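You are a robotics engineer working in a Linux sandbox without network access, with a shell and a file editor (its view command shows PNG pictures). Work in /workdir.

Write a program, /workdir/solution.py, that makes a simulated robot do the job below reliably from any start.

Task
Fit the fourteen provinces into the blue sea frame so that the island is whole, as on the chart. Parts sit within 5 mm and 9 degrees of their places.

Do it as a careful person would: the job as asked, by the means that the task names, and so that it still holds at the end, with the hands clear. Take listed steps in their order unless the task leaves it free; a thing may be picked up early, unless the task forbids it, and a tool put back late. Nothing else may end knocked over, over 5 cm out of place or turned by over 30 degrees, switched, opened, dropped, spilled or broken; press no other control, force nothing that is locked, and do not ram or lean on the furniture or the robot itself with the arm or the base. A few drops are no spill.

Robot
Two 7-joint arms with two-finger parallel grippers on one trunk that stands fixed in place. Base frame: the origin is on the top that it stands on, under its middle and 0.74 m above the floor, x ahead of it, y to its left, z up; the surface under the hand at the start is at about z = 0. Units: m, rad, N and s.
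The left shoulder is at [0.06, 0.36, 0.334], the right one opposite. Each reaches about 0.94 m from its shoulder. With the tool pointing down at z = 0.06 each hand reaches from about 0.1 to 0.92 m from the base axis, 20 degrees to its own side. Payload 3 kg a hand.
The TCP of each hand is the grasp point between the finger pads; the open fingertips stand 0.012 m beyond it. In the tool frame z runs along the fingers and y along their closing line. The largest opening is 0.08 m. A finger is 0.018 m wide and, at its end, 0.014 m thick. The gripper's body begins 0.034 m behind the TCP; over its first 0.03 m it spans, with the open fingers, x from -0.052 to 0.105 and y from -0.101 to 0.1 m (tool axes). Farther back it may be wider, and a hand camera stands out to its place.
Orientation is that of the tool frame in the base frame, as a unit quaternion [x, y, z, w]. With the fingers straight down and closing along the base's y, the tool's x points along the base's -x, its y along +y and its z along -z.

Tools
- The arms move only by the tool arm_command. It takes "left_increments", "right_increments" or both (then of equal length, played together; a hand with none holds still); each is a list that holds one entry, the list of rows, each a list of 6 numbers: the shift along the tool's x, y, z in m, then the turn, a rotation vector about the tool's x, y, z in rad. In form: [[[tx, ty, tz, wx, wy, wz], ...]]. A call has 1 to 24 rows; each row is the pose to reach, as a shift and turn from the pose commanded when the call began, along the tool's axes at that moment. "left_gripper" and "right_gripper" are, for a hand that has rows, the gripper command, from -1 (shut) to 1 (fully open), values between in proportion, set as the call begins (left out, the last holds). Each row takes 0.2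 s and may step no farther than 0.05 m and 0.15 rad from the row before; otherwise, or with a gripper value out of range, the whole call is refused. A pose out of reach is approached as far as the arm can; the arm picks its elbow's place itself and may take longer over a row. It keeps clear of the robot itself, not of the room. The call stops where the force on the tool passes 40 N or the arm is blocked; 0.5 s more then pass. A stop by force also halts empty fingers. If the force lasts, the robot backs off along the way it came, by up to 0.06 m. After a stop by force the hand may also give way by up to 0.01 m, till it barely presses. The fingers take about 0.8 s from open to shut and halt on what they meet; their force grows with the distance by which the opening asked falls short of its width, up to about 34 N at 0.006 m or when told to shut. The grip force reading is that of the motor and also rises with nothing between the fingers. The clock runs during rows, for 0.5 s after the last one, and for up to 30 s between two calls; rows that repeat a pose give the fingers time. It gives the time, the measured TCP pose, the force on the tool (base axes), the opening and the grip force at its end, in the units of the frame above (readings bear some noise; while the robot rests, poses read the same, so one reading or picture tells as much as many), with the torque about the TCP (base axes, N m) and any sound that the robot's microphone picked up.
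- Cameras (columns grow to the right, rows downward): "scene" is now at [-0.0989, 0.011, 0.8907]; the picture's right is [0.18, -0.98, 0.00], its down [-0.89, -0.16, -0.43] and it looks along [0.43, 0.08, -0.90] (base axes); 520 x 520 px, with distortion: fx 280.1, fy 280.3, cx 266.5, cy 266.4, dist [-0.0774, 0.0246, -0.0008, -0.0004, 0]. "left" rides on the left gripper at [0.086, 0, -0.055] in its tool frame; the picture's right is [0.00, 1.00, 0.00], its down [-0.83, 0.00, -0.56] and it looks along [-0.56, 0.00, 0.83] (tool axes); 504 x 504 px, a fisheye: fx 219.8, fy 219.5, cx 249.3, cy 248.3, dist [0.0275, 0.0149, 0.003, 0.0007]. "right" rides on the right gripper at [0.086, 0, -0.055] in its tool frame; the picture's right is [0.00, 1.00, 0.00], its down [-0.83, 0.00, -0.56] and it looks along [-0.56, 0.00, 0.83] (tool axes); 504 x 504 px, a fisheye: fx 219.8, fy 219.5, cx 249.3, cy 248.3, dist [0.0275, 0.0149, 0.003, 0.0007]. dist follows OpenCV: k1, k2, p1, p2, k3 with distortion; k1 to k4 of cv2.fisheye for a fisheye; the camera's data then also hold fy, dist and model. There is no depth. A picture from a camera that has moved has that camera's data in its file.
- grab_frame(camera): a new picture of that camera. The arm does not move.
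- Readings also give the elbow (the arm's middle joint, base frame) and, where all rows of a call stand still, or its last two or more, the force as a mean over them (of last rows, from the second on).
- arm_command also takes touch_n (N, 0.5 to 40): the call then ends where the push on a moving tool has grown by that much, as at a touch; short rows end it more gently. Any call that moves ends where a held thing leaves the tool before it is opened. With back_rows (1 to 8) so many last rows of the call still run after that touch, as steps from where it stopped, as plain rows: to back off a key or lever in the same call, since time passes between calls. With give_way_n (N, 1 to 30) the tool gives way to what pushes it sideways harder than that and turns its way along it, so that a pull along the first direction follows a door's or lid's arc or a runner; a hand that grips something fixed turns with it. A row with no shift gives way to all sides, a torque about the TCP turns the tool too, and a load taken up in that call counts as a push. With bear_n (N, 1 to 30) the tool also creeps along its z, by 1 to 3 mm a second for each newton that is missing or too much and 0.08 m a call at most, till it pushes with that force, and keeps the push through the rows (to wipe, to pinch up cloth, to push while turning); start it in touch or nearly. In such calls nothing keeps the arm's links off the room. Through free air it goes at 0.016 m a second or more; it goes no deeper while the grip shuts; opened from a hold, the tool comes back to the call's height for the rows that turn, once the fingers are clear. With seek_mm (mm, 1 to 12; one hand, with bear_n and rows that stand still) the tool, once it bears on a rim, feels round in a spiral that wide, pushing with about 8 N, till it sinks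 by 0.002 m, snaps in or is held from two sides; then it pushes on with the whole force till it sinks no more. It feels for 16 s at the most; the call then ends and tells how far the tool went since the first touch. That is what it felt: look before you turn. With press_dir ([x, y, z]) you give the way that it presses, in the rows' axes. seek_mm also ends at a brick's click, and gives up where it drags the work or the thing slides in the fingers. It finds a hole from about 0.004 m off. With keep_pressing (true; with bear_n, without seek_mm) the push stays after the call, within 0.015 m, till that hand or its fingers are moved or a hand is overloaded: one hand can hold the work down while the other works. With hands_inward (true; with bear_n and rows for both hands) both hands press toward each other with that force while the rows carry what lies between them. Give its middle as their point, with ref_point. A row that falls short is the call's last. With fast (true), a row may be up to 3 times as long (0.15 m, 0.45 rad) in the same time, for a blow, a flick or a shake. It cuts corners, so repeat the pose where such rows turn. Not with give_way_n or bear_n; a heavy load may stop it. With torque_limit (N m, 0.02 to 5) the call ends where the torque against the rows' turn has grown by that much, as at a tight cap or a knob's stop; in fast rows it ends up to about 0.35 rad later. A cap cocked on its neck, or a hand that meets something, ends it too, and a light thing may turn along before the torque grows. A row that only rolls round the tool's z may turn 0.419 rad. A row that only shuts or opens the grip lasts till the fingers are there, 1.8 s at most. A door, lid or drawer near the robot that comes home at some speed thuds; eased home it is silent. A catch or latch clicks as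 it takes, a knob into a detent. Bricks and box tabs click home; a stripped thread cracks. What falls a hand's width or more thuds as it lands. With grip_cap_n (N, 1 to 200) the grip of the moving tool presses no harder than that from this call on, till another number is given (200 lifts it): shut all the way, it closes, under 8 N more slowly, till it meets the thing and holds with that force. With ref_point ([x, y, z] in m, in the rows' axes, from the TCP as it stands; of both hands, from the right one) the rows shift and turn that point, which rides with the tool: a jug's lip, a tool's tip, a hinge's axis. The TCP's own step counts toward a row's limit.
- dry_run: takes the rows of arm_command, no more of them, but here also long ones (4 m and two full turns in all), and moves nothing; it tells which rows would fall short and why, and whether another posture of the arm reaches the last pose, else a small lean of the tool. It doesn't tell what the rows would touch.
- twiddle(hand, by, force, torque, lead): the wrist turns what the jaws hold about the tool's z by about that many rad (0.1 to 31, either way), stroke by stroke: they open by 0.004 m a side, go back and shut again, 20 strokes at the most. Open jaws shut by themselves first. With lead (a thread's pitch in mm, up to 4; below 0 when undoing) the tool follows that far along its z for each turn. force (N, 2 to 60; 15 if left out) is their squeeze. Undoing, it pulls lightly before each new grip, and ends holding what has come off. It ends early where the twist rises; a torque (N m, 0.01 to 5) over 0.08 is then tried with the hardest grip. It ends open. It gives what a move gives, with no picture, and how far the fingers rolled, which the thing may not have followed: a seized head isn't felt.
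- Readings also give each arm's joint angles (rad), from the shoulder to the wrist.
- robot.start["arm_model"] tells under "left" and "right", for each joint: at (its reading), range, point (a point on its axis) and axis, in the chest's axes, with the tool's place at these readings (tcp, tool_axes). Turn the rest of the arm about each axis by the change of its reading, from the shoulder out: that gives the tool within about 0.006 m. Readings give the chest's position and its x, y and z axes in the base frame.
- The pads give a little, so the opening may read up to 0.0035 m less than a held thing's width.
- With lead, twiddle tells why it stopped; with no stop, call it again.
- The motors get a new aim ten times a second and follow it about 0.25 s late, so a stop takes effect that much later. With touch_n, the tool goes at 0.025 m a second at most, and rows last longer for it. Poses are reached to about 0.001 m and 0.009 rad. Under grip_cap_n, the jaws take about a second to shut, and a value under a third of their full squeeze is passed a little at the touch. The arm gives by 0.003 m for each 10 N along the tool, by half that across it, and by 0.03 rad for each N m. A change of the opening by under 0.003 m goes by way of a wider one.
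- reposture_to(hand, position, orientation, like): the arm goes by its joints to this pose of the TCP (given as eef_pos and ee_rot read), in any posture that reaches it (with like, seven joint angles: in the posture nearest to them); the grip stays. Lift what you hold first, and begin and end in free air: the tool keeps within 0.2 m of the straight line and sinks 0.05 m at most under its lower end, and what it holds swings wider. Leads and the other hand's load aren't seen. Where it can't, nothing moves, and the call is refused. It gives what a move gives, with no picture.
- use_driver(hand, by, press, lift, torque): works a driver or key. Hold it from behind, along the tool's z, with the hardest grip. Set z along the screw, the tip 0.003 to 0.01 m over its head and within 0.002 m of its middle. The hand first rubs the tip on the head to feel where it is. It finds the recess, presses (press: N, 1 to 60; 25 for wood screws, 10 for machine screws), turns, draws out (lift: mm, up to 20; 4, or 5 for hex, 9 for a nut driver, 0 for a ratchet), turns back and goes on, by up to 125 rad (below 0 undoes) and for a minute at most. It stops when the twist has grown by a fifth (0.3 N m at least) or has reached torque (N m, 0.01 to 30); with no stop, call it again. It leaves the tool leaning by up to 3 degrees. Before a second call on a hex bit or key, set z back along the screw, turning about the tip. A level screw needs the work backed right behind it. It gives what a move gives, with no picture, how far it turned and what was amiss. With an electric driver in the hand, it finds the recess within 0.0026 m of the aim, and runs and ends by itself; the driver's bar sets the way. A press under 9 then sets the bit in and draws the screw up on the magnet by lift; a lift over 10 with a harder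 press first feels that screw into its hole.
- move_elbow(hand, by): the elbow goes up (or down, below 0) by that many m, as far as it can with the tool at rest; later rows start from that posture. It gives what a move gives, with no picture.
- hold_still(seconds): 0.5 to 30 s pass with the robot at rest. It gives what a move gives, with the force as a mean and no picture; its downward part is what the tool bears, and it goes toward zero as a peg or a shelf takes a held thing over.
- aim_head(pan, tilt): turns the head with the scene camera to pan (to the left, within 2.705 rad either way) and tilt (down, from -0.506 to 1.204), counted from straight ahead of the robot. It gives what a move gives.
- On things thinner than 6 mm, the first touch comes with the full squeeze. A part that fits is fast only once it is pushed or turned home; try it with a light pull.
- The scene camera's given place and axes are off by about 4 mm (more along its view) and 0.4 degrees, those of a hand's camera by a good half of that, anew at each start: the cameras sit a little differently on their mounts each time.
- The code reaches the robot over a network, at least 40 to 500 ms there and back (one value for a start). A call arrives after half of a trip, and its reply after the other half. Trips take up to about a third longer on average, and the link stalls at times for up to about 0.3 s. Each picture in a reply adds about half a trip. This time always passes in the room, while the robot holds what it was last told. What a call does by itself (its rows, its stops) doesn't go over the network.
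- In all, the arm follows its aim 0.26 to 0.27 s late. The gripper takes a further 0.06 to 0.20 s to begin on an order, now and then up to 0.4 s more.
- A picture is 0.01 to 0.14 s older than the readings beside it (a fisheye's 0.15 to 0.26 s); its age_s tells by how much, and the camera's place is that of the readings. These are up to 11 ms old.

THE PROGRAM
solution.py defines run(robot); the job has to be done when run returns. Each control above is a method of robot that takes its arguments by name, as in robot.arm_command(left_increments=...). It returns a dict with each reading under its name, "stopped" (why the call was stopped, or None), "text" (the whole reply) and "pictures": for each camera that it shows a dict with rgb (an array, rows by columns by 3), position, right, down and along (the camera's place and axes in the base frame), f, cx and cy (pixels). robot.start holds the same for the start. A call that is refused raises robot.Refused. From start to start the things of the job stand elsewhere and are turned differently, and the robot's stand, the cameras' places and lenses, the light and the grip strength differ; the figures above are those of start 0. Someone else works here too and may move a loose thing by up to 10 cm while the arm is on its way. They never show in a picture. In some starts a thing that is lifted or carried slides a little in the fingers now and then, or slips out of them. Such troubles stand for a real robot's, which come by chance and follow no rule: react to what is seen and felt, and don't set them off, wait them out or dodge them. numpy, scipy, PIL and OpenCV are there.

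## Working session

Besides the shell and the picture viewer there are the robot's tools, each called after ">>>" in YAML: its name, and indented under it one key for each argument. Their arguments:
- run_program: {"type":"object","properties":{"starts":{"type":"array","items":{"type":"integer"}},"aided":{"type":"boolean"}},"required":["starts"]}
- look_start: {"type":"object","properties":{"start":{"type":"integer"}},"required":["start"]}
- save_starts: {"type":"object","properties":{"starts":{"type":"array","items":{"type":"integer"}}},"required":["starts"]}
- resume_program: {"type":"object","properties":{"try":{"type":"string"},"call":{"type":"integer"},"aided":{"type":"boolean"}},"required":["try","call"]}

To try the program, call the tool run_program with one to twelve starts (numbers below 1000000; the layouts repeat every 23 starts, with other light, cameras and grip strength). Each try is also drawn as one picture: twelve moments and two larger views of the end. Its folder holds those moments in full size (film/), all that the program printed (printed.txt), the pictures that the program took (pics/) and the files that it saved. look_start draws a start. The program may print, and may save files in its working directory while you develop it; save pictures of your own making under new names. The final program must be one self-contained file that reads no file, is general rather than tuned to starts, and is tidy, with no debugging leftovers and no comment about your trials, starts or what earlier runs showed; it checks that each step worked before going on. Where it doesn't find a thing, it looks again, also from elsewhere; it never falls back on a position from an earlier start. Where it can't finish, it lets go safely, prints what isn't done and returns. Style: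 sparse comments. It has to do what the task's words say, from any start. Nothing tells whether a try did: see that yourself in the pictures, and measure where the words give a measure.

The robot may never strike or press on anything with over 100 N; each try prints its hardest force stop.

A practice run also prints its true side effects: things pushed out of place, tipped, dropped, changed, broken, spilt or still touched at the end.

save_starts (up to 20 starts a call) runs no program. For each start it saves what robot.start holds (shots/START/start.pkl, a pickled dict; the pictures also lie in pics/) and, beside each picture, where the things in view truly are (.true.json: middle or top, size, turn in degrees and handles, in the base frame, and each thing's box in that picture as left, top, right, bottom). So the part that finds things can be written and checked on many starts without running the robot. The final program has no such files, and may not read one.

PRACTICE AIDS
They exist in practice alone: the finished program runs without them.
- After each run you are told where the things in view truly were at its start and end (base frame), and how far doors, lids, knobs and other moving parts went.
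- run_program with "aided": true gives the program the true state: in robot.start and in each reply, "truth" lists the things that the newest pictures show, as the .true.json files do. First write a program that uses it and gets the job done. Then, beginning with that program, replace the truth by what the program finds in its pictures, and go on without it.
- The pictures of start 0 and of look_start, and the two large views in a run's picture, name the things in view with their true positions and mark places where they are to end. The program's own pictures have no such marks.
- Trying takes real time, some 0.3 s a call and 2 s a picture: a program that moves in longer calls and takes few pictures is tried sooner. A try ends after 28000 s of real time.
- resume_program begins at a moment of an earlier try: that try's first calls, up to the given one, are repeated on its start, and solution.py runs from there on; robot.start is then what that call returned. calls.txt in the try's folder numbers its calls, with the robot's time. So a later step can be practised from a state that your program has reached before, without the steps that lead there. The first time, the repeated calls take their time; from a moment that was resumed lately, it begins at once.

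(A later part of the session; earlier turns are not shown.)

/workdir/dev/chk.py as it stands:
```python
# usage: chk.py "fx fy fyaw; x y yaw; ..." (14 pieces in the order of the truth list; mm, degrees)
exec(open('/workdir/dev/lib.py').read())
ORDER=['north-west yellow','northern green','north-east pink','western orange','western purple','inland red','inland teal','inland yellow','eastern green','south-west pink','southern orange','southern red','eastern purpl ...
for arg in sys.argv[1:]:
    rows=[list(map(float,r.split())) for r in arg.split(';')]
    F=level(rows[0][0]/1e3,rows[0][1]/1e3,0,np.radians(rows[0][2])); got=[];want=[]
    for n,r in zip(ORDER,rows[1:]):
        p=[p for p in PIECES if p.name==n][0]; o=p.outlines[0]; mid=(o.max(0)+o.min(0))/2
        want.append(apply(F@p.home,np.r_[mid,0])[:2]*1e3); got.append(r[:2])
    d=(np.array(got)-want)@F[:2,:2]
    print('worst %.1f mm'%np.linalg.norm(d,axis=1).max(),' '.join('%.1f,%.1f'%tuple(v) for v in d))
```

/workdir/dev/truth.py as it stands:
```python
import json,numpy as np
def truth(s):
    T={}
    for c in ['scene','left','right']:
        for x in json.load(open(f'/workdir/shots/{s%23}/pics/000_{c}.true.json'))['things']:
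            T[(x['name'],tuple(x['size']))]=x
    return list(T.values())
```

>>> run_program:
  starts: [100,101,102,103,104,105,106,107,108,109,110,111]

```text
start 100: the program ran to its end; ended at 699 s after 517 calls; force stops 0; side effects: none; picture: runs/020_start100/film.png
truly, at the start (base frame, m): blue sea frame middle [0.371, -0.045, 0.009], turned -79.0 degrees; yellow province piece middle [0.352, 0.311, 0.014], turned -152.0 degrees; green province piece middle [0.181, 0.009, 0.014], turned -78.0 degrees; pink province piece middle [0.491, -0.379, 0.014], turned 62.0 degrees; orange province piece middle [0.369, -0.411, 0.014], turned 178.0 degrees; purple province piece middle [0.291, 0.412, 0.014], turned 55.0 degrees; red province piece middle [0.543, 0.335, 0.014], turned 15.0 degrees; teal province piece middle [0.431, 0.169, 0.014], turned -96.0 degrees; yellow province piece middle [0.434, -0.284, 0.014], turned -171.0 degrees; green province piece middle [0.144, -0.177, 0.014], turned 43.0 degrees; pink province piece middle [0.677, 0.292, 0.014], turned 86.0 degrees; orange province piece middle [0.444, 0.4, 0.014], turned -155.0 degrees; red province piece middle [0.441, 0.281, 0.014], turned 0.0 degrees; purple province piece middle [0.2, -0.364, 0.014], turned 45.0 degrees; teal province piece middle [0.218, -0.266, 0.014], turned -99.0 degrees; island chart middle [0.612, -0.061, 0.133], turned -90.0 degrees
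truly, at the end (base frame, m): blue sea frame middle [0.371, -0.046, 0.009], turned -80.0 degrees; yellow province piece middle [0.422, 0.01, 0.025], turned -80.0 degrees; green province piece middle [0.422, -0.044, 0.025], turned -80.0 degrees; pink province piece middle [0.442, -0.099, 0.025], turned -80.0 degrees; orange province piece middle [0.365, 0.044, 0.025], turned -80.0 degrees; purple province piece middle [0.341, -0.012, 0.025], turned -80.0 degrees; red province piece middle [0.382, -0.006, 0.025], turned -80.0 degrees; teal province piece middle [0.368, -0.058, 0.025], turned -79.0 degrees; yellow province piece middle [0.396, -0.08, 0.025], turned -79.0 degrees; green province piece middle [0.409, -0.134, 0.025], turned -79.0 degrees; pink province piece middle [0.313, 0.037, 0.025], turned -80.0 degrees; orange province piece middle [0.307, -0.024, 0.025], turned -79.0 degrees; red province piece middle [0.318, -0.072, 0.025], turned -79.0 degrees; purple province piece middle [0.349, -0.109, 0.025], turned -81.0 degrees; teal province piece middle [0.356, -0.152, 0.025], turned -80.0 degrees

start 101: the program ran to its end; ended at 780 s after 493 calls; force stops 0; side effects: none; picture: runs/020_start101/film.png
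truly, at the start (base frame, m): blue sea frame middle [0.35, -0.005, 0.009], turned -93.0 degrees; yellow province piece middle [0.332, 0.303, 0.014], turned 150.0 degrees; green province piece middle [0.361, 0.464, 0.014], turned 56.0 degrees; pink province piece middle [0.367, -0.341, 0.014], turned -146.0 degrees; orange province piece middle [0.281, -0.222, 0.014], turned -167.0 degrees; purple province piece middle [0.489, 0.312, 0.014], turned 162.0 degrees; red province piece middle [0.63, 0.335, 0.014], turned -81.0 degrees; teal province piece middle [0.317, 0.193, 0.014], turned 3.0 degrees; yellow province piece middle [0.386, -0.228, 0.014], turned 98.0 degrees; green province piece middle [0.139, -0.206, 0.014], turned 14.0 degrees; pink province piece middle [0.465, 0.394, 0.014], turned 176.0 degrees; orange province piece middle [0.157, 0.255, 0.014], turned -17.0 degrees; red province piece middle [0.408, 0.193, 0.014], turned -16.0 degrees; purple province piece middle [0.128, 0.017, 0.014], turned -140.0 degrees; teal province piece middle [0.477, -0.34, 0.014], turned -32.0 degrees; island chart middle [0.587, 0.01, 0.133], turned -93.0 degrees
truly, at the end (base frame, m): blue sea frame middle [0.35, -0.005, 0.009], turned -93.0 degrees; yellow province piece middle [0.411, 0.036, 0.025], turned -94.0 degrees; green province piece middle [0.4, -0.016, 0.025], turned -93.0 degrees; pink province piece middle [0.405, -0.074, 0.025], turned -94.0 degrees; orange province piece middle [0.365, 0.083, 0.025], turned -94.0 degrees; purple province piece middle [0.327, 0.035, 0.025], turned -94.0 degrees; red province piece middle [0.369, 0.031, 0.025], turned -95.0 degrees; teal province piece middle [0.343, -0.016, 0.025], turned -93.0 degrees;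 yellow province piece middle [0.365, -0.045, 0.025], turned -92.0 degrees; green province piece middle [0.364, -0.1, 0.025], turned -93.0 degrees; pink province piece middle [0.311, 0.089, 0.025], turned -93.0 degrees; orange province piece middle [0.292, 0.031, 0.025], turned -93.0 degrees; red province piece middle [0.291, -0.018, 0.025], turned -93.0 degrees; purple province piece middle [0.313, -0.061, 0.025], turned -94.0 degrees; teal province piece middle [0.309, -0.105, 0.025], turned -93.0 degrees

start 102: the program ran to its end; ended at 689 s after 465 calls; force stops 0; side effects: none; picture: runs/020_start102/film.png
truly, at the start (base frame, m): blue sea frame middle [0.373, 0.02, 0.009], turned -94.0 degrees; yellow province piece middle [0.351, 0.353, 0.014], turned -147.0 degrees; green province piece middle [0.064, 0.144, 0.014], turned -45.0 degrees; pink province piece middle [0.497, -0.371, 0.014], turned 160.0 degrees; orange province piece middle [0.318, -0.248, 0.014], turned 2.0 degrees; purple province piece middle [0.51, 0.5, 0.014], turned -94.0 degrees; red province piece middle [0.537, 0.357, 0.014], turned -28.0 degrees; teal province piece middle [0.244, 0.396, 0.014], turned -11.0 degrees; yellow province piece middle [0.147, 0.039, 0.014], turned 117.0 degrees; green province piece middle [0.218, -0.274, 0.014], turned -13.0 degrees; pink province piece middle [0.387, 0.26, 0.014], turned 178.0 degrees; orange province piece middle [0.309, 0.489, 0.014], turned 163.0 degrees; red province piece middle [0.469, 0.245, 0.014], turned -19.0 degrees; purple province piece middle [0.478, -0.227, 0.014], turned 43.0 degrees; teal province piece middle [0.178, -0.177, 0.014], turned 111.0 degrees; island chart middle [0.641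, 0.04, 0.133], turned -90.0 degrees
truly, at the end (base frame, m): blue sea frame middle [0.374, 0.02, 0.009], turned -94.0 degrees; yellow province piece middle [0.436, 0.061, 0.025], turned -95.0 degrees; green province piece middle [0.424, 0.008, 0.025], turned -94.0 degrees; pink province piece middle [0.429, -0.049, 0.025], turned -94.0 degrees; orange province piece middle [0.39, 0.108, 0.025], turned -95.0 degrees; purple province piece middle [0.352, 0.062, 0.025], turned -94.0 degrees; red province piece middle [0.394, 0.055, 0.025], turned -95.0 degrees; teal province piece middle [0.367, 0.01, 0.025], turned -94.0 degrees; yellow province piece middle [0.389, -0.02, 0.025], turned -94.0 degrees; green province piece middle [0.388, -0.076, 0.025], turned -94.0 degrees; pink province piece middle [0.336, 0.115, 0.025], turned -94.0 degrees; orange province piece middle [0.316, 0.058, 0.025], turned -94.0 degrees; red province piece middle [0.315, 0.009, 0.025], turned -94.0 degrees; purple province piece middle [0.336, -0.035, 0.025], turned -93.0 degrees; teal province piece middle [0.333, -0.079, 0.025], turned -93.0 degrees

start 103: the program ran to its end; ended at 686 s after 518 calls; force stops 0; side effects: none; picture: runs/020_start103/film.png
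truly, at the start (base frame, m): blue sea frame middle [0.146, 0.194, 0.009], turned -178.0 degrees; yellow province piece middle [0.338, 0.458, 0.014], turned -152.0 degrees; green province piece middle [0.099, 0.471, 0.014], turned 0.0 degrees; pink province piece middle [0.457, -0.024, 0.014], turned 120.0 degrees; orange province piece middle [0.354, -0.1, 0.014], turned -158.0 degrees; purple province piece middle [0.4, 0.657, 0.014], turned -88.0 degrees; red province piece middle [0.583, 0.711, 0.014], turned 146.0 degrees; teal province piece middle [0.219, 0.51, 0.014], turned -3.0 degrees; yellow province piece middle [0.366, 0.098, 0.014], turned -178.0 degrees; green province piece middle [0.25, -0.047, 0.014], turned 172.0 degrees; pink province piece middle [0.477, 0.423, 0.014], turned -106.0 degrees; red province piece middle [0.562, 0.615, 0.014], turned -60.0 degrees; purple province piece middle [0.456, 0.088, 0.014], turned -68.0 degrees; teal province piece middle [0.396, 0.182, 0.014], turned -57.0 degrees; island chart middle [0.651, 0.293, 0.133], turned -90.0 degrees; lighthouse lantern middle [0.408, -0.236, 0.011], turned 180.0 degrees
truly, at the end (base frame, m): blue sea frame middle [0.161, 0.164, 0.009], turned -180.0 degrees; yellow province piece middle [0.206, 0.105, 0.025], turned 179.0 degrees; green province piece middle [0.154, 0.114, 0.025], turned 179.0 degrees; pink province piece middle [0.096, 0.104, 0.025], turned 179.0 degrees; orange province piece middle [0.251, 0.155, 0.025], turned 180.0 degrees; purple province piece middle [0.201, 0.19, 0.025], turned 180.0 degrees; red province piece middle [0.198, 0.147, 0.025], turned 180.0 degrees; teal province piece middle [0.151, 0.17, 0.025], turned -179.0 degrees; yellow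 province piece middle [0.122, 0.146, 0.025], turned -179.0 degrees; green province piece middle [0.067, 0.144, 0.025], turned -180.0 degrees; pink province piece middle [0.253, 0.209, 0.025], turned 180.0 degrees; orange province piece middle [0.194, 0.225, 0.025], turned -180.0 degrees; red province piece middle [0.145, 0.222, 0.025], turned -180.0 degrees; purple province piece middle [0.103, 0.198, 0.025], turned 180.0 degrees; teal province piece middle [0.059, 0.199, 0.025], turned -180.0 degrees

start 104: the program ran to its end; ended at 717 s after 499 calls; force stops 0; side effects: none; picture: runs/020_start104/film.png
truly, at the start (base frame, m): blue sea frame middle [0.38, 0.279, 0.009], turned 0.0 degrees; yellow province piece middle [0.403, 0.595, 0.014], turned 150.0 degrees; green province piece middle [0.165, 0.25, 0.014], turned 12.0 degrees; pink province piece middle [0.193, 0.079, 0.014], turned 22.0 degrees; orange province piece middle [0.044, 0.132, 0.014], turned 169.0 degrees; purple province piece middle [0.297, 0.664, 0.014], turned -106.0 degrees; red province piece middle [0.282, 0.453, 0.014], turned 113.0 degrees; teal province piece middle [0.436, 0.499, 0.014], turned 66.0 degrees; yellow province piece middle [0.334, -0.032, 0.014], turned 163.0 degrees; green province piece middle [0.18, -0.038, 0.014], turned 133.0 degrees; pink province piece middle [0.572, 0.51, 0.014], turned -13.0 degrees; orange province piece middle [0.173, 0.54, 0.014], turned -110.0 degrees; red province piece middle [0.42, 0.77, 0.014], turned 53.0 degrees; purple province piece middle [0.451, 0.05, 0.014], turned -174.0 degrees; teal province piece middle [0.314, 0.096, 0.014], turned 90.0 degrees; island chart middle [0.644, 0.246, 0.133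], turned -88.0 degrees
truly, at the end (base frame, m): blue sea frame middle [0.38, 0.279, 0.009], turned 0.0 degrees; yellow province piece middle [0.334, 0.339, 0.025], turned -1.0 degrees; green province piece middle [0.388, 0.329, 0.025], turned -1.0 degrees; pink province piece middle [0.446, 0.338, 0.025], turned -1.0 degrees; orange province piece middle [0.29, 0.29, 0.025], turned -1.0 degrees; purple province piece middle [0.34, 0.255, 0.025], turned -1.0 degrees; red province piece middle [0.343, 0.297, 0.025], turned -1.0 degrees; teal province piece middle [0.391, 0.272, 0.025], turned -1.0 degrees; yellow province piece middle [0.419, 0.297, 0.025], turned 0.0 degrees; green province piece middle [0.475, 0.298, 0.025], turned -1.0 degrees; pink province piece middle [0.288, 0.236, 0.025], turned -1.0 degrees; orange province piece middle [0.347, 0.219, 0.025], turned 0.0 degrees; red province piece middle [0.396, 0.222, 0.025], turned 0.0 degrees; purple province piece middle [0.437, 0.245, 0.025], turned -1.0 degrees; teal province piece middle [0.482, 0.243, 0.025], turned -1.0 degrees

start 105: the program ran to its end; ended at 639 s after 454 calls; force stops 0; side effects: none; picture: runs/020_start105/film.png
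truly, at the start (base frame, m): blue sea frame middle [0.37, -0.095, 0.009], turned -97.0 degrees; yellow province piece middle [0.411, 0.165, 0.014], turned -169.0 degrees; green province piece middle [0.169, 0.27, 0.014], turned 137.0 degrees; pink province piece middle [0.49, -0.455, 0.014], turned 147.0 degrees; orange province piece middle [0.305, -0.344, 0.014], turned -100.0 degrees; purple province piece middle [0.439, 0.37, 0.014], turned -102.0 degrees; red province piece middle [0.27, 0.28, 0.014], turned -92.0 degrees; teal province piece middle [0.673, 0.161, 0.014], turned -144.0 degrees; yellow province piece middle [0.179, -0.193, 0.014], turned -21.0 degrees; green province piece middle [0.196, -0.065, 0.014], turned 71.0 degrees; pink province piece middle [0.455, 0.254, 0.014], turned 23.0 degrees; orange province piece middle [0.099, 0.131, 0.014], turned 162.0 degrees; red province piece middle [0.501, 0.111, 0.014], turned -125.0 degrees; purple province piece middle [0.437, -0.337, 0.014], turned -14.0 degrees; teal province piece middle [0.282, -0.453, 0.014], turned 89.0 degrees; island chart middle [0.64, -0.163, 0.133], turned -92.0 degrees
truly, at the end (base frame, m): blue sea frame middle [0.37, -0.095, 0.009], turned -97.0 degrees; yellow province piece middle [0.435, -0.058, 0.025], turned -98.0 degrees; green province piece middle [0.419, -0.109, 0.025], turned -97.0 degrees; pink province piece middle [0.421, -0.167, 0.025], turned -97.0 degrees; orange province piece middle [0.392, -0.007, 0.025], turned -99.0 degrees; purple province piece middle [0.35, -0.052, 0.025], turned -97.0 degrees; red province piece middle [0.393, -0.06, 0.025], turned -99.0 degrees; teal province piece middle [0.363, -0.105, 0.025], turned -97.0 degrees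; yellow province piece middle [0.383, -0.136, 0.025], turned -98.0 degrees; green province piece middle [0.377, -0.191, 0.025], turned -98.0 degrees; pink province piece middle [0.339, 0.002, 0.025], turned -97.0 degrees; orange province piece middle [0.315, -0.054, 0.025], turned -97.0 degrees; red province piece middle [0.311, -0.103, 0.025], turned -98.0 degrees; purple province piece middle [0.329, -0.147, 0.025], turned -98.0 degrees; teal province piece middle [0.322, -0.192, 0.025], turned -98.0 degrees; round sand layer middle [0.244, -0.696, 0.006], turned -86.0 degrees

start 106: the program ran to its end; ended at 567 s after 463 calls; force stops 0; side effects: none; picture: runs/020_start106/film.png
truly, at the start (base frame, m): blue sea frame middle [0.335, -0.018, 0.009], turned -90.0 degrees; yellow province piece middle [0.308, 0.314, 0.014], turned 179.0 degrees; green province piece middle [0.438, 0.422, 0.014], turned 169.0 degrees; pink province piece middle [0.53, -0.336, 0.014], turned 80.0 degrees; orange province piece middle [0.245, -0.223, 0.014], turned 154.0 degrees; purple province piece middle [0.249, 0.239, 0.014], turned 7.0 degrees; red province piece middle [0.313, 0.384, 0.014], turned 173.0 degrees; teal province piece middle [0.597, 0.31, 0.014], turned -110.0 degrees; yellow province piece middle [0.366, -0.251, 0.014], turned -73.0 degrees; green province piece middle [0.102, -0.141, 0.014], turned -56.0 degrees; pink province piece middle [0.489, 0.279, 0.014], turned 115.0 degrees; orange province piece middle [0.149, 0.065, 0.014], turned -79.0 degrees; red province piece middle [0.44, 0.179, 0.014], turned -104.0 degrees; purple province piece middle [0.457, -0.228, 0.014], turned 87.0 degrees; teal province piece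 middle [0.441, -0.434, 0.014], turned -25.0 degrees; island chart middle [0.652, -0.013, 0.133], turned -90.0 degrees
truly, at the end (base frame, m): blue sea frame middle [0.335, -0.018, 0.009], turned -90.0 degrees; yellow province piece middle [0.394, 0.028, 0.025], turned -90.0 degrees; green province piece middle [0.385, -0.026, 0.025], turned -89.0 degrees; pink province piece middle [0.395, -0.083, 0.025], turned -90.0 degrees; orange province piece middle [0.344, 0.072, 0.025], turned -90.0 degrees; purple province piece middle [0.31, 0.021, 0.025], turned -90.0 degrees; red province piece middle [0.353, 0.019, 0.025], turned -90.0 degrees; teal province piece middle [0.329, -0.029, 0.025], turned -89.0 degrees; yellow province piece middle [0.354, -0.057, 0.025], turned -89.0 degrees; green province piece middle [0.356, -0.112, 0.025], turned -89.0 degrees; pink province piece middle [0.291, 0.075, 0.025], turned -90.0 degrees; orange province piece middle [0.275, 0.015, 0.025], turned -90.0 degrees; red province piece middle [0.278, -0.035, 0.025], turned -90.0 degrees; purple province piece middle [0.302, -0.076, 0.025], turned -90.0 degrees; teal province piece middle [0.301, -0.12, 0.025], turned -90.0 degrees

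start 107: the program ran to its end; ended at 661 s after 468 calls; force stops 0; side effects: none; picture: runs/020_start107/film.png
truly, at the start (base frame, m): blue sea frame middle [0.287, -0.06, 0.009], turned -90.0 degrees; yellow province piece middle [0.303, 0.258, 0.014], turned -170.0 degrees; green province piece middle [0.145, 0.237, 0.014], turned 35.0 degrees; pink province piece middle [0.27, -0.351, 0.014], turned 179.0 degrees; orange province piece middle [0.125, -0.02, 0.014], turned -12.0 degrees; purple province piece middle [0.328, 0.341, 0.014], turned 12.0 degrees; red province piece middle [0.413, 0.257, 0.014], turned 108.0 degrees; teal province piece middle [0.25, 0.141, 0.014], turned 10.0 degrees; yellow province piece middle [0.425, -0.417, 0.014], turned -101.0 degrees; green province piece middle [0.158, -0.27, 0.014], turned -82.0 degrees; pink province piece middle [0.577, 0.207, 0.014], turned -5.0 degrees; orange province piece middle [0.356, 0.137, 0.014], turned -15.0 degrees; red province piece middle [0.447, -0.09, 0.014], turned 15.0 degrees; purple province piece middle [0.435, -0.267, 0.014], turned -151.0 degrees; teal province piece middle [0.332, -0.273, 0.014], turned 78.0 degrees; island chart middle [0.597, -0.091, 0.133], turned -91.0 degrees
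truly, at the end (base frame, m): blue sea frame middle [0.287, -0.06, 0.009], turned -90.0 degrees; yellow province piece middle [0.347, -0.015, 0.025], turned -91.0 degrees; green province piece middle [0.337, -0.068, 0.025], turned -90.0 degrees; pink province piece middle [0.346, -0.125, 0.025], turned -91.0 degrees; orange province piece middle [0.298, 0.03, 0.025], turned -91.0 degrees; purple province piece middle [0.263, -0.02, 0.025], turned -91.0 degrees; red province piece middle [0.305, -0.022, 0.025], turned -91.0 degrees; teal province piece middle [0.281, -0.071, 0.025], turned -91.0 degrees; yellow province piece middle [0.305, -0.099, 0.025], turned -90.0 degrees; green province piece middle [0.307, -0.154, 0.025], turned -90.0 degrees; pink province piece middle [0.243, 0.032, 0.025], turned -90.0 degrees; orange province piece middle [0.227, -0.026, 0.025], turned -90.0 degrees; red province piece middle [0.229, -0.076, 0.025], turned -90.0 degrees; purple province piece middle [0.253, -0.117, 0.025], turned -90.0 degrees; teal province piece middle [0.252, -0.162, 0.025], turned -90.0 degrees; round sand layer middle [0.194, -0.646, 0.006], turned -86.0 degrees

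start 108: the program ran to its end; ended at 654 s after 464 calls; force stops 0; side effects: none; picture: runs/020_start108/film.png
truly, at the start (base frame, m): blue sea frame middle [0.337, -0.01, 0.009], turned -90.0 degrees; yellow province piece middle [0.25, 0.259, 0.014], turned 176.0 degrees; green province piece middle [0.109, 0.111, 0.014], turned -143.0 degrees; pink province piece middle [0.475, -0.325, 0.014], turned -46.0 degrees; orange province piece middle [0.135, -0.053, 0.014], turned -144.0 degrees; purple province piece middle [0.388, 0.485, 0.014], turned -77.0 degrees; red province piece middle [0.537, 0.436, 0.014], turned 27.0 degrees; teal province piece middle [0.355, 0.197, 0.014], turned -7.0 degrees; yellow province piece middle [0.202, -0.376, 0.014], turned -51.0 degrees; green province piece middle [0.254, -0.234, 0.014], turned -149.0 degrees; pink province piece middle [0.493, 0.102, 0.014], turned 168.0 degrees; orange province piece middle [0.45, 0.274, 0.014], turned -173.0 degrees; red province piece middle [0.452, 0.192, 0.014], turned 26.0 degrees; purple province piece middle [0.375, -0.317, 0.014], turned 117.0 degrees; teal province piece middle [0.085, -0.164, 0.014], turned 110.0 degrees; island chart middle [0.641, -0.01, 0.133], turned -90.0 degrees
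truly, at the end (base frame, m): blue sea frame middle [0.337, -0.01, 0.009], turned -90.0 degrees; yellow province piece middle [0.397, 0.036, 0.025], turned -90.0 degrees; green province piece middle [0.388, -0.018, 0.025], turned -90.0 degrees; pink province piece middle [0.396, -0.075, 0.025], turned -92.0 degrees; orange province piece middle [0.347, 0.08, 0.025], turned -90.0 degrees; purple province piece middle [0.312, 0.03, 0.025], turned -91.0 degrees; red province piece middle [0.355, 0.027, 0.025], turned -90.0 degrees; teal province piece middle [0.331, -0.02, 0.025], turned -89.0 degrees; yellow province piece middle [0.355, -0.049, 0.025], turned -90.0 degrees; green province piece middle [0.356, -0.104, 0.025], turned -90.0 degrees; pink province piece middle [0.294, 0.082, 0.025], turned -90.0 degrees; orange province piece middle [0.277, 0.023, 0.025], turned -90.0 degrees; red province piece middle [0.28, -0.026, 0.025], turned -89.0 degrees; purple province piece middle [0.303, -0.067, 0.025], turned -90.0 degrees; teal province piece middle [0.302, -0.112, 0.025], turned -90.0 degrees

start 109: the program ran to its end; ended at 699 s after 519 calls; force stops 0; side effects: none; picture: runs/020_start109/film.png
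truly, at the start (base frame, m): blue sea frame middle [0.255, -0.021, 0.009], turned -171.0 degrees; yellow province piece middle [0.375, 0.287, 0.014], turned -149.0 degrees; green province piece middle [0.259, 0.187, 0.014], turned -64.0 degrees; pink province piece middle [0.558, -0.32, 0.014], turned 115.0 degrees; orange province piece middle [0.226, -0.246, 0.014], turned -2.0 degrees; purple province piece middle [0.471, 0.139, 0.014], turned -91.0 degrees; red province piece middle [0.395, 0.435, 0.014], turned 78.0 degrees; teal province piece middle [0.47, -0.084, 0.014], turned -2.0 degrees; yellow province piece middle [0.309, -0.311, 0.014], turned -173.0 degrees; green province piece middle [0.036, -0.186, 0.014], turned 15.0 degrees; pink province piece middle [0.578, 0.292, 0.014], turned 91.0 degrees; orange province piece middle [0.059, 0.239, 0.014], turned 78.0 degrees; red province piece middle [0.473, 0.269, 0.014], turned -52.0 degrees; purple province piece middle [0.444, -0.263, 0.014], turned 19.0 degrees; teal province piece middle [0.319, -0.196, 0.014], turned -68.0 degrees; island chart middle [0.632, 0.0, 0.133], turned -92.0 degrees
truly, at the end (base frame, m): blue sea frame middle [0.255, -0.021, 0.009], turned -171.0 degrees; yellow province piece middle [0.31, -0.073, 0.025], turned -172.0 degrees; green province piece middle [0.256, -0.073, 0.025], turned -171.0 degrees; pink province piece middle [0.2, -0.091, 0.025], turned -171.0 degrees; orange province piece middle [0.345, -0.017, 0.025], turned -172.0 degrees; purple province piece middle [0.291, 0.01, 0.025], turned -171.0 degrees; red province piece middle [0.295, -0.033, 0.025], turned -171.0 degrees; teal province piece middle [0.244, -0.016, 0.025], turned -170.0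 degrees; yellow province piece middle [0.22, -0.045, 0.025], turned -169.0 degrees; green province piece middle [0.165, -0.056, 0.025], turned -171.0 degrees; pink province piece middle [0.339, 0.037, 0.025], turned -170.0 degrees; orange province piece middle [0.279, 0.043, 0.025], turned -171.0 degrees; red province piece middle [0.23, 0.033, 0.025], turned -171.0 degrees; purple province piece middle [0.193, 0.003, 0.025], turned -171.0 degrees; teal province piece middle [0.149, -0.003, 0.025], turned -171.0 degrees

start 110: the program ran to its end; ended at 715 s after 543 calls; force stops 0; side effects: none; picture: runs/020_start110/film.png
truly, at the start (base frame, m): blue sea frame middle [0.373, 0.088, 0.009], turned -89.0 degrees; yellow province piece middle [0.387, 0.41, 0.014], turned 174.0 degrees; green province piece middle [0.185, 0.299, 0.014], turned 1.0 degrees; pink province piece middle [0.488, -0.239, 0.014], turned -109.0 degrees; orange province piece middle [0.184, -0.095, 0.014], turned 79.0 degrees; purple province piece middle [0.192, 0.208, 0.014], turned 91.0 degrees; red province piece middle [0.364, 0.499, 0.014], turned -116.0 degrees; teal province piece middle [0.299, 0.292, 0.014], turned 18.0 degrees; yellow province piece middle [0.275, -0.121, 0.014], turned -96.0 degrees; green province piece middle [0.143, -0.241, 0.014], turned -43.0 degrees; pink province piece middle [0.592, 0.366, 0.014], turned -96.0 degrees; orange province piece middle [0.175, 0.422, 0.014], turned 31.0 degrees; red province piece middle [0.429, 0.326, 0.014], turned -60.0 degrees; purple province piece middle [0.389, -0.139, 0.014], turned -45.0 degrees; teal province piece middle [0.194, 0.061, 0.014], turned 12.0 degrees; island chart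 middle [0.635, 0.079, 0.133], turned -89.0 degrees
truly, at the end (base frame, m): blue sea frame middle [0.372, 0.088, 0.009], turned -89.0 degrees; yellow province piece middle [0.431, 0.135, 0.025], turned -90.0 degrees; green province piece middle [0.423, 0.081, 0.025], turned -90.0 degrees; pink province piece middle [0.432, 0.024, 0.025], turned -90.0 degrees; orange province piece middle [0.381, 0.178, 0.025], turned -90.0 degrees; purple province piece middle [0.347, 0.128, 0.025], turned -90.0 degrees; red province piece middle [0.39, 0.126, 0.025], turned -90.0 degrees; teal province piece middle [0.367, 0.078, 0.025], turned -88.0 degrees; yellow province piece middle [0.391, 0.05, 0.025], turned -89.0 degrees; green province piece middle [0.394, -0.006, 0.025], turned -89.0 degrees; pink province piece middle [0.327, 0.179, 0.025], turned -89.0 degrees; orange province piece middle [0.312, 0.12, 0.025], turned -89.0 degrees; red province piece middle [0.316, 0.071, 0.025], turned -88.0 degrees; purple province piece middle [0.34, 0.03, 0.025], turned -89.0 degrees; teal province piece middle [0.339, -0.014, 0.025], turned -89.0 degrees

start 111: the program ran to its end; ended at 804 s after 497 calls; force stops 0; side effects: none; picture: runs/020_start111/film.png
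truly, at the start (base frame, m): blue sea frame middle [0.336, 0.41, 0.009], turned -170.0 degrees; yellow province piece middle [0.35, 0.64, 0.014], turned -165.0 degrees; green province piece middle [0.246, 0.587, 0.014], turned -74.0 degrees; pink province piece middle [0.503, 0.078, 0.014], turned -17.0 degrees; orange province piece middle [0.194, 0.177, 0.014], turned 91.0 degrees; purple province piece middle [0.495, 0.726, 0.014], turned -138.0 degrees; red province piece middle [0.123, 0.684, 0.014], turned -92.0 degrees; teal province piece middle [0.411, 0.817, 0.014], turned 82.0 degrees; yellow province piece middle [0.401, 0.071, 0.014], turned 128.0 degrees; green province piece middle [0.266, 0.047, 0.014], turned -164.0 degrees; pink province piece middle [0.599, 0.708, 0.014], turned -63.0 degrees; orange province piece middle [0.342, 0.721, 0.014], turned 4.0 degrees; red province piece middle [0.436, 0.63, 0.014], turned 26.0 degrees; purple province piece middle [0.49, 0.205, 0.014], turned 63.0 degrees; teal province piece middle [0.328, 0.208, 0.014], turned 43.0 degrees; island chart middle [0.646, 0.382, 0.133], turned -89.0 degrees
truly, at the end (base frame, m): blue sea frame middle [0.336, 0.41, 0.009], turned -170.0 degrees; yellow province piece middle [0.392, 0.36, 0.025], turned -170.0 degrees; green province piece middle [0.338, 0.359, 0.025], turned -169.0 degrees; pink province piece middle [0.284, 0.339, 0.025], turned -170.0 degrees; orange province piece middle [0.427, 0.416, 0.025], turned -170.0 degrees; purple province piece middle [0.371, 0.442, 0.025], turned -170.0 degrees; red province piece middle [0.376, 0.4, 0.025], turned -171.0 degrees; teal province piece middle [0.324, 0.414, 0.025], turned -169.0 degrees; yellow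 province piece middle [0.301, 0.385, 0.025], turned -169.0 degrees; green province piece middle [0.247, 0.373, 0.025], turned -170.0 degrees; pink province piece middle [0.419, 0.47, 0.025], turned -170.0 degrees; orange province piece middle [0.358, 0.475, 0.025], turned -170.0 degrees; red province piece middle [0.31, 0.464, 0.025], turned -169.0 degrees; purple province piece middle [0.273, 0.433, 0.025], turned -170.0 degrees; teal province piece middle [0.229, 0.426, 0.025], turned -170.0 degrees
```

```bash
cd /workdir; python3 dev/chk.py \
"371 -46 -80;422 10;422 -44;442 -99;365 44;341 -12;382 -6;368 -58;396 -80;409 -134;313 37;307 -24;318 -72;349 -109;356 -152" \
"350 -5 -93;411 36;400 -16;405 -74;365 83;327 35;369 31;343 -16;365 -45;364 -100;311 89;292 31;291 -18;313 -61;309 -105" \
"374 20 -94;436 61;424 8;429 -49;390 108;352 62;394 55;367 10;389 -20;388 -76;336 115;316 58;315 9;336 -35;333 -79" \
"161 164 -180;206 105;154 114;96 104;251 155;201 190;198 147;151 170;122 146;67 144;253 209;194 225;145 222;103 198;59 199" \
"380 279 0;334 339;388 329;446 338;290 290;340 255;343 297;391 272;419 297;475 298;288 236;347 219;396 222;437 245;482 243" \
"370 -95 -97;435 -58;419 -109;421 -167;392 -7;350 -52;393 -60;363 -105;383 -136;377 -191;339 2;315 -54;311 -103;329 -147;322 -192" \
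"335 -18 -90;394 28;385 -26;395 -83;344 72;310 21;353 19;329 -29;354 -57;356 -112;291 75;275 15;278 -35;302 -76;301 -120" \
"287 -60 -90;347 -15;337 -68;346 -125;298 30;263 -20;305 -22;281 -71;305 -99;307 -154;243 32;227 -26;229 -76;253 -117;252 -162" \
"337 -10 -90;397 36;388 -18;396 -75;347 80;312 30;355 27;331 -20;355 -49;356 -104;294 82;277 23;280 -26;303 -67;302 -112" \
"255 -21 -171;310 -73;256 -73;200 -91;345 -17;291 10;295 -33;244 -16;220 -45;165 -56;339 37;279 43;230 33;193 3;149 -3" \
"372 88 -89;431 135;423 81;432 24;381 178;347 128;390 126;367 78;391 50;394 -6;327 179;312 120;316 71;340 30;339 -14" \
"336 410 -170;392 360;338 359;284 339;427 416;371 442;376 400;324 414;301 385;247 373;419 470;358 475;310 464;273 433;229 426" | cut -c1-14; for d in runs/020_start*; do echo "$d: $(cat $d/printed.txt | head -5)"; done; head -30 runs/020_start103/calls.txt; ls runs/020_start103
```

```text
worst 2.9 mm 0
worst 3.0 mm 2
worst 2.6 mm 1
worst 2.3 mm 1
worst 2.3 mm 0
worst 2.4 mm 1
worst 2.6 mm 0
worst 2.3 mm 1
worst 2.0 mm 0
worst 2.1 mm 0
worst 2.1 mm 0
worst 1.9 mm -
runs/020_start100: 
runs/020_start101: 
runs/020_start102: 
runs/020_start103: 
runs/020_start104: 
runs/020_start105: 
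runs/020_start106: 
runs/020_start107: 
runs/020_start108: 
runs/020_start109: 
runs/020_start110: 
runs/020_start111: 
1 1.6 s arm_command
2 2.6 s arm_command
3 4.1 s arm_command
4 5.5 s arm_command
5 6.6 s hold_still
6 6.8 s grab_frame
7 13.5 s hold_still
8 13.6 s grab_frame
9 19.4 s reposture_to
10 21.9 s reposture_to
11 23.6 s reposture_to
12 25.3 s reposture_to
13 27.2 s reposture_to
14 28.3 s hold_still
15 28.5 s grab_frame
16 33.2 s reposture_to
17 34.4 s hold_still
18 34.5 s grab_frame
19 36.3 s reposture_to
20 37.4 s hold_still
21 37.5 s grab_frame
22 39.4 s reposture_to
23 40.9 s reposture_to
24 42.5 s reposture_to
25 44.0 s reposture_to
26 45.1 s hold_still
27 45.2 s grab_frame
28 47.4 s reposture_to
29 49.1 s reposture_to
30 50.5 s reposture_to
calls.txt
film
film.png
pics
printed.txt
solution.py
```

View /workdir/runs/020_start110/film.png

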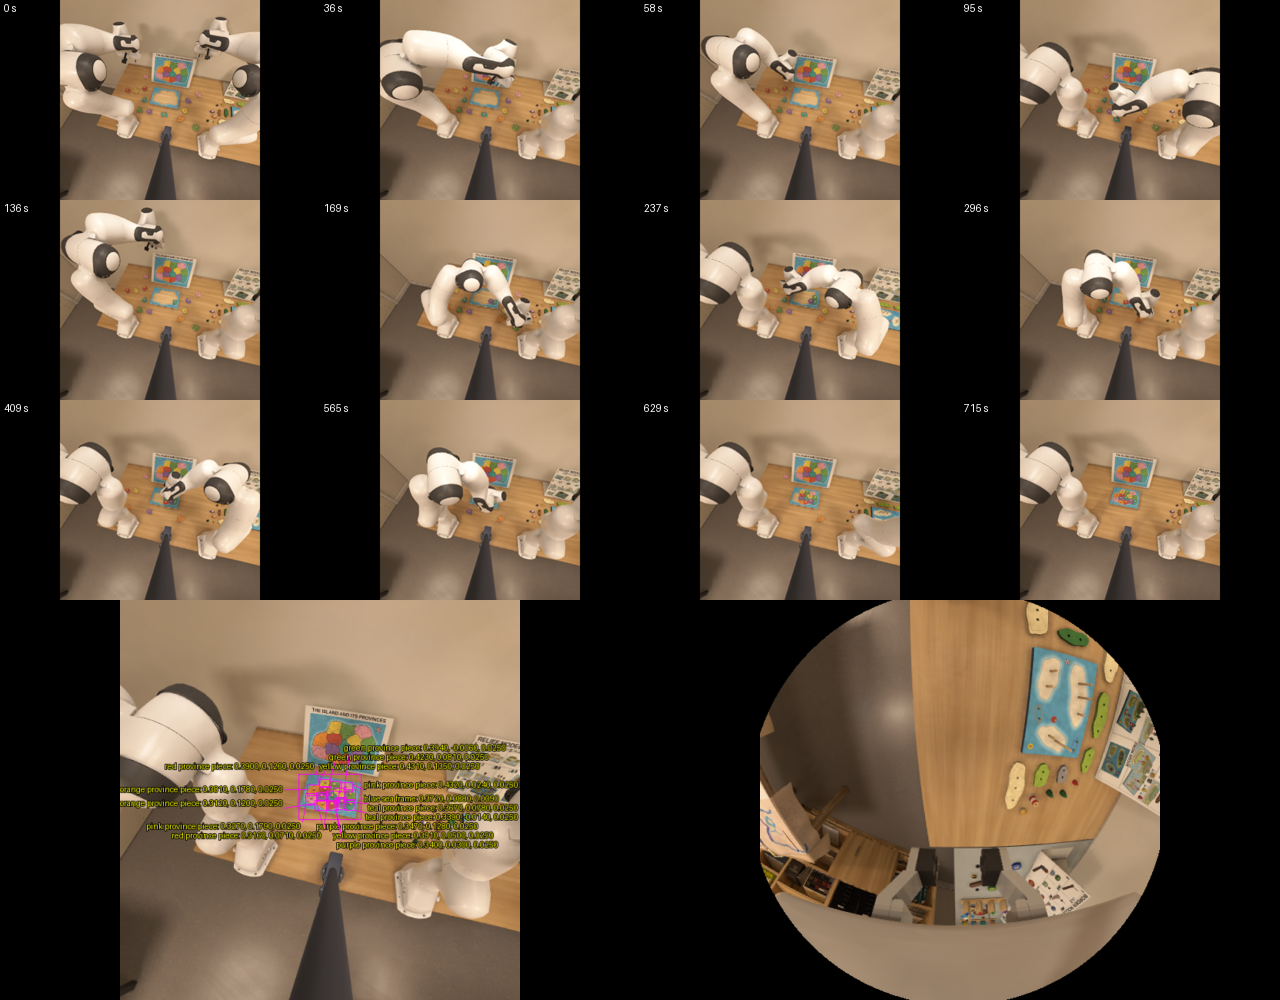

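```bash
cd /workdir; cat dev/t15.py; cat dev/lib.py | head -40; nproc; python3 - <<'E'
from PIL import Image
import glob
ims=[]
for s in (100,103,105,108,110,111):
    f=sorted(glob.glob(f'runs/020_start{s}/pics/*.png'))
    ims.append(Image.open(f[-1]).convert('RGB').crop((52,20,452,400)))
W=Image.new('RGB',(1200,760))
for k,i in enumerate(ims): W.paste(i,((k%3)*400,(k//3)*380))
W.save('dev/ends.png')
E
```

```text
exec(open('/workdir/dev/t16.py').read().rsplit('if __name__',1)[0])
for s in map(int,sys.argv[1:]):
    job=setup(s)
    for h in job.hands: h.calibrated=True
    if s==11:
        job.frame=level(.160,.163,RIM,np.pi); job.pieces[10].pose=level(.083,.558,PLATE,np.radians(-116))
    out=[];t=time.time()
    for p in job.pieces:
        if p.pose is None: p.seat=p.home; continue
        job.map_room(p); o=''
        for k in range(5):
            plan=direct=job.plan(p.pose,[job.frame@p.home],EXACT_GRIPS,job.hands); slide=None
            if not direct or direct.cost>6:
                slide = job.crowding(p.pose[None, :3, 3]) > 0 and job.dragging_plan(p)
                staged = slide or job.plan(p.pose, job.free_spots(p), ANY_GRIPS, job.hands)
                if staged and (not direct or staged.cost + 1.5 < direct.cost): plan = staged
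            if plan is None: o+='NONE!!!'; break
            o+='%s%.1f/%.1f'%(plan.hand.side[0],plan.cost,plan.grip.pose[2,0])
            if plan is direct: break
            o+='[%s %s %s %s->%s]'%(p.name,'DRAG' if plan is slide else 'stage',direct and '%.1f'%direct.cost,p.pose[:2,3].round(2),plan.goal[:2,3].round(2)); p.pose=plan.goal
        out.append(o); p.seat=p.home
    print(s,'%.0fs'%(time.time()-t),' '.join(out),flush=True)
import sys,os,pickle,time; sys.path.insert(0,'/workdir/dev')
for _f in sorted(os.listdir('/workdir/src')):
    if _f.endswith('.py'): exec(compile(open('/workdir/src/'+_f).read(),_f,'exec'))
from truth import truth
np.set_printoptions(precision=4, suppress=True, linewidth=190)
PIECES=[Piece(*p) for p in PROVINCES]
def size_of(p): return np.ptp(p.outlines[0],axis=0)
def true_pose(x):
    p=min([p for p in PIECES if p.name.split()[-1]==x['name'].split()[0]],key=lambda p:np.abs(size_of(p)+.0008-x['size'][:2]).sum())
    o=p.outlines[0]; mid=(o.max(0)+o.min(0))/2
    return p,level(*x['centre'][:2],x['centre'][2]-0.006,np.radians(x['yaw']))@level(-mid[0],-mid[1],0,0)
PAL=np.array([(150,110,60),(128,128,128),(0,200,255),(255,255,0),(0,160,0),(255,150,200),(255,120,0),(130,0,200),(255,0,0),(0,130,120)],np.uint8)
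def show(v): return np.hstack([np.clip(v.rgb*(0.5+0.5*v.clear[...,None]),0,255).astype(np.uint8),PAL[v.labels]*v.clear[...,None]])
def draw(v,im,shape,T,k=1,col=(255,255,255)):
    for o in shape.outlines:
        P=np.vstack([np.linspace(a,b,6) for a,b in zip(o,np.roll(o,-1,0))])
        cv2.polylines(im,[np.int32(((v.project(apply(T,np.c_[P,0*P[:,0]]))+.5)*k-.5)*16)],True,col,1,cv2.LINE_AA,4)
def tool_of(r,side): return rigid(Rotation.from_quat(r[side+'_ee_rot']).as_matrix(),r[side+'_eef_pos'])
2
```

View /workdir/dev/ends.png

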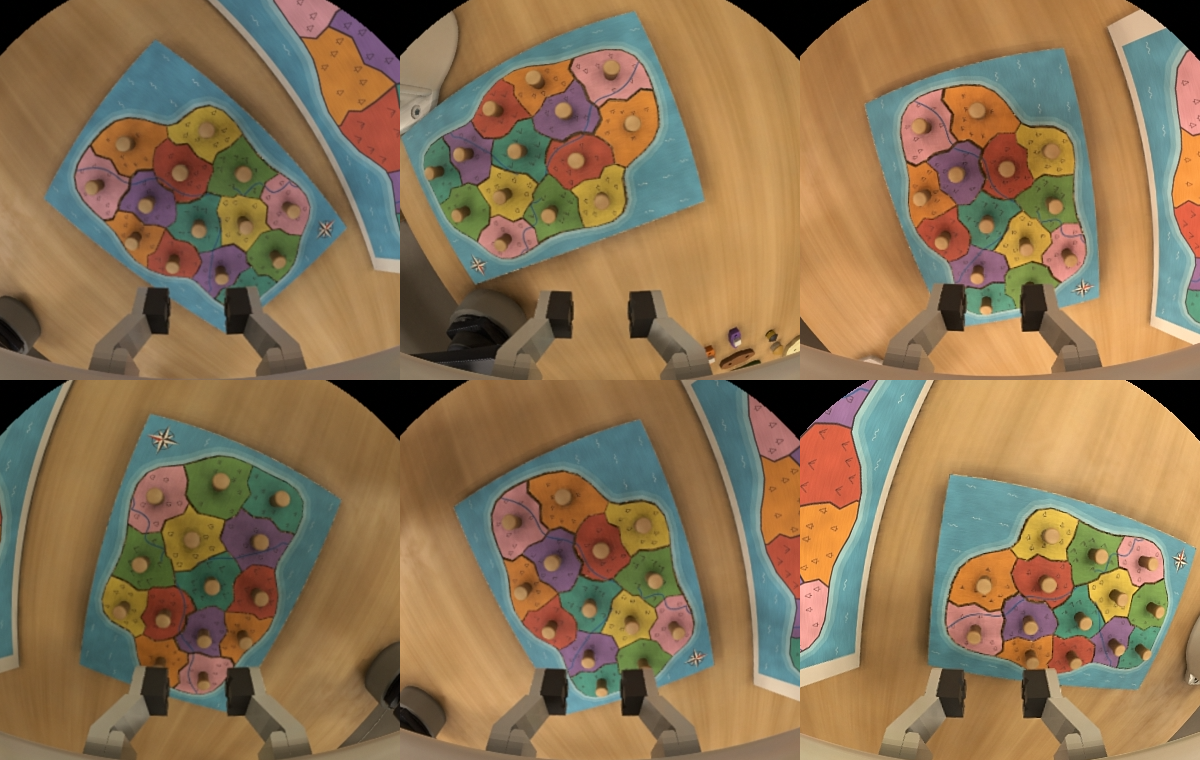

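```bash
cd /workdir; cat dev/t16.py; cat dev/truth.py | head -30
```

```text
exec(open('/workdir/dev/t13.py').read().split("if __name__")[0])
class R: pass
def setup(s):
    r=R(); r.start=pickle.load(open(f'shots/{s}/start.pkl','rb')); job=Job(r); CLOCK[:]=job.hands
    F,C,P=layout(s)
    if C is None: C=level(0.54,F[1,3],0,-np.pi/2)
    job.frame=F; job.room.chart=C; job.room.wall=C[0,3]+CHART_DEPTH+CHART_HALF_WIDTH*abs(C[0,0])
    for p in job.pieces: p.pose=P.get(p.name); p.trust=1
    things=np.vstack([job.knobs()[:,:2],apply(F,np.c_[SEA[0],np.zeros(4)])[:,:2]]); job.table=Delaunay(things)
    job.room.span=things[:,1].min()-.15,things[:,1].max()+.15; job.room.wall=max(job.room.wall,things[:,0].max()+PIECE_RADIUS)
    for h in job.hands: h.q=PARK.copy(); h.mind(PARK)
    return job
def parts(self,q):
    q=q[None]
    balls, r = self.balls(q), self.radius
    far, wrist, trunk, body = self.link >= 3, self.link >= 5, self.link <= 2, (self.link >= 5) & (self.link < 8)
    a, b = balls[:, wrist], balls[:, trunk]
    own=(cdist(a[0],b[0])-r[trunk]).min(1)-r[wrist]
    rest = (cdist(balls[:, far].reshape(-1, 3), self.others[:, :3]) - self.others[:, 3]).min(1)-r[far]
    height = balls[..., 2] - r
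    near = cdist(balls[:, body].reshape(-1, 3), self.room.knobs).min(1)-r[body]
    return 'own %.4f (link %d) rest %.3f floor %.4f knob %.4f lim %.3f'%(own.min(),self.link[wrist][own.argmin()],rest.min(),height[:,body].min(),near.min(),np.minimum(q - self.low, self.high - q).min())
if __name__=='__main__':
  for s,n in ((6,'northern green'),(11,'northern green'),(17,'southern orange')):
    job=setup(s); p=[p for p in job.pieces if p.name==n][0]
    for o in job.pieces[:job.pieces.index(p)]: o.seat=o.home
    job.room.knobs=job.knobs(p)
    print(s,n,p.pose[:2,3])
    sets={'knob%.2f/%.3f'%(l,o):knob_grips([l],o) for l,o in((-.25,.004),(-.35,.005),(-.45,.005),(-.45,.008),(-.55,.008),(.7,.004),(.9,.006),(1.1,.006))}; sets['plate']=plate_grips(p)
    for k,gs in sets.items():
        best=(-9,)
        for h in job.hands:
            poses=np.array([p.pose@g.pose for g in gs]); q=h.postures(poses[:,:3,:3],poses[:,:3,3],SWINGS).reshape(-1,7); q=q[~np.isnan(q[:,0])]
            if len(q):
                sl=h.slack(q); i=sl.argmax()
                if sl[i]>best[0]: best=(sl[i],h.side,q[i],parts(h,q[i]))
        print('  ',k,len(gs),*best)
import json,numpy as np
def truth(s):
    T={}
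    for c in ['scene','left','right']:
        for x in json.load(open(f'/workdir/shots/{s%23}/pics/000_{c}.true.json'))['things']:
            T[(x['name'],tuple(x['size']))]=x
    return list(T.values())
```

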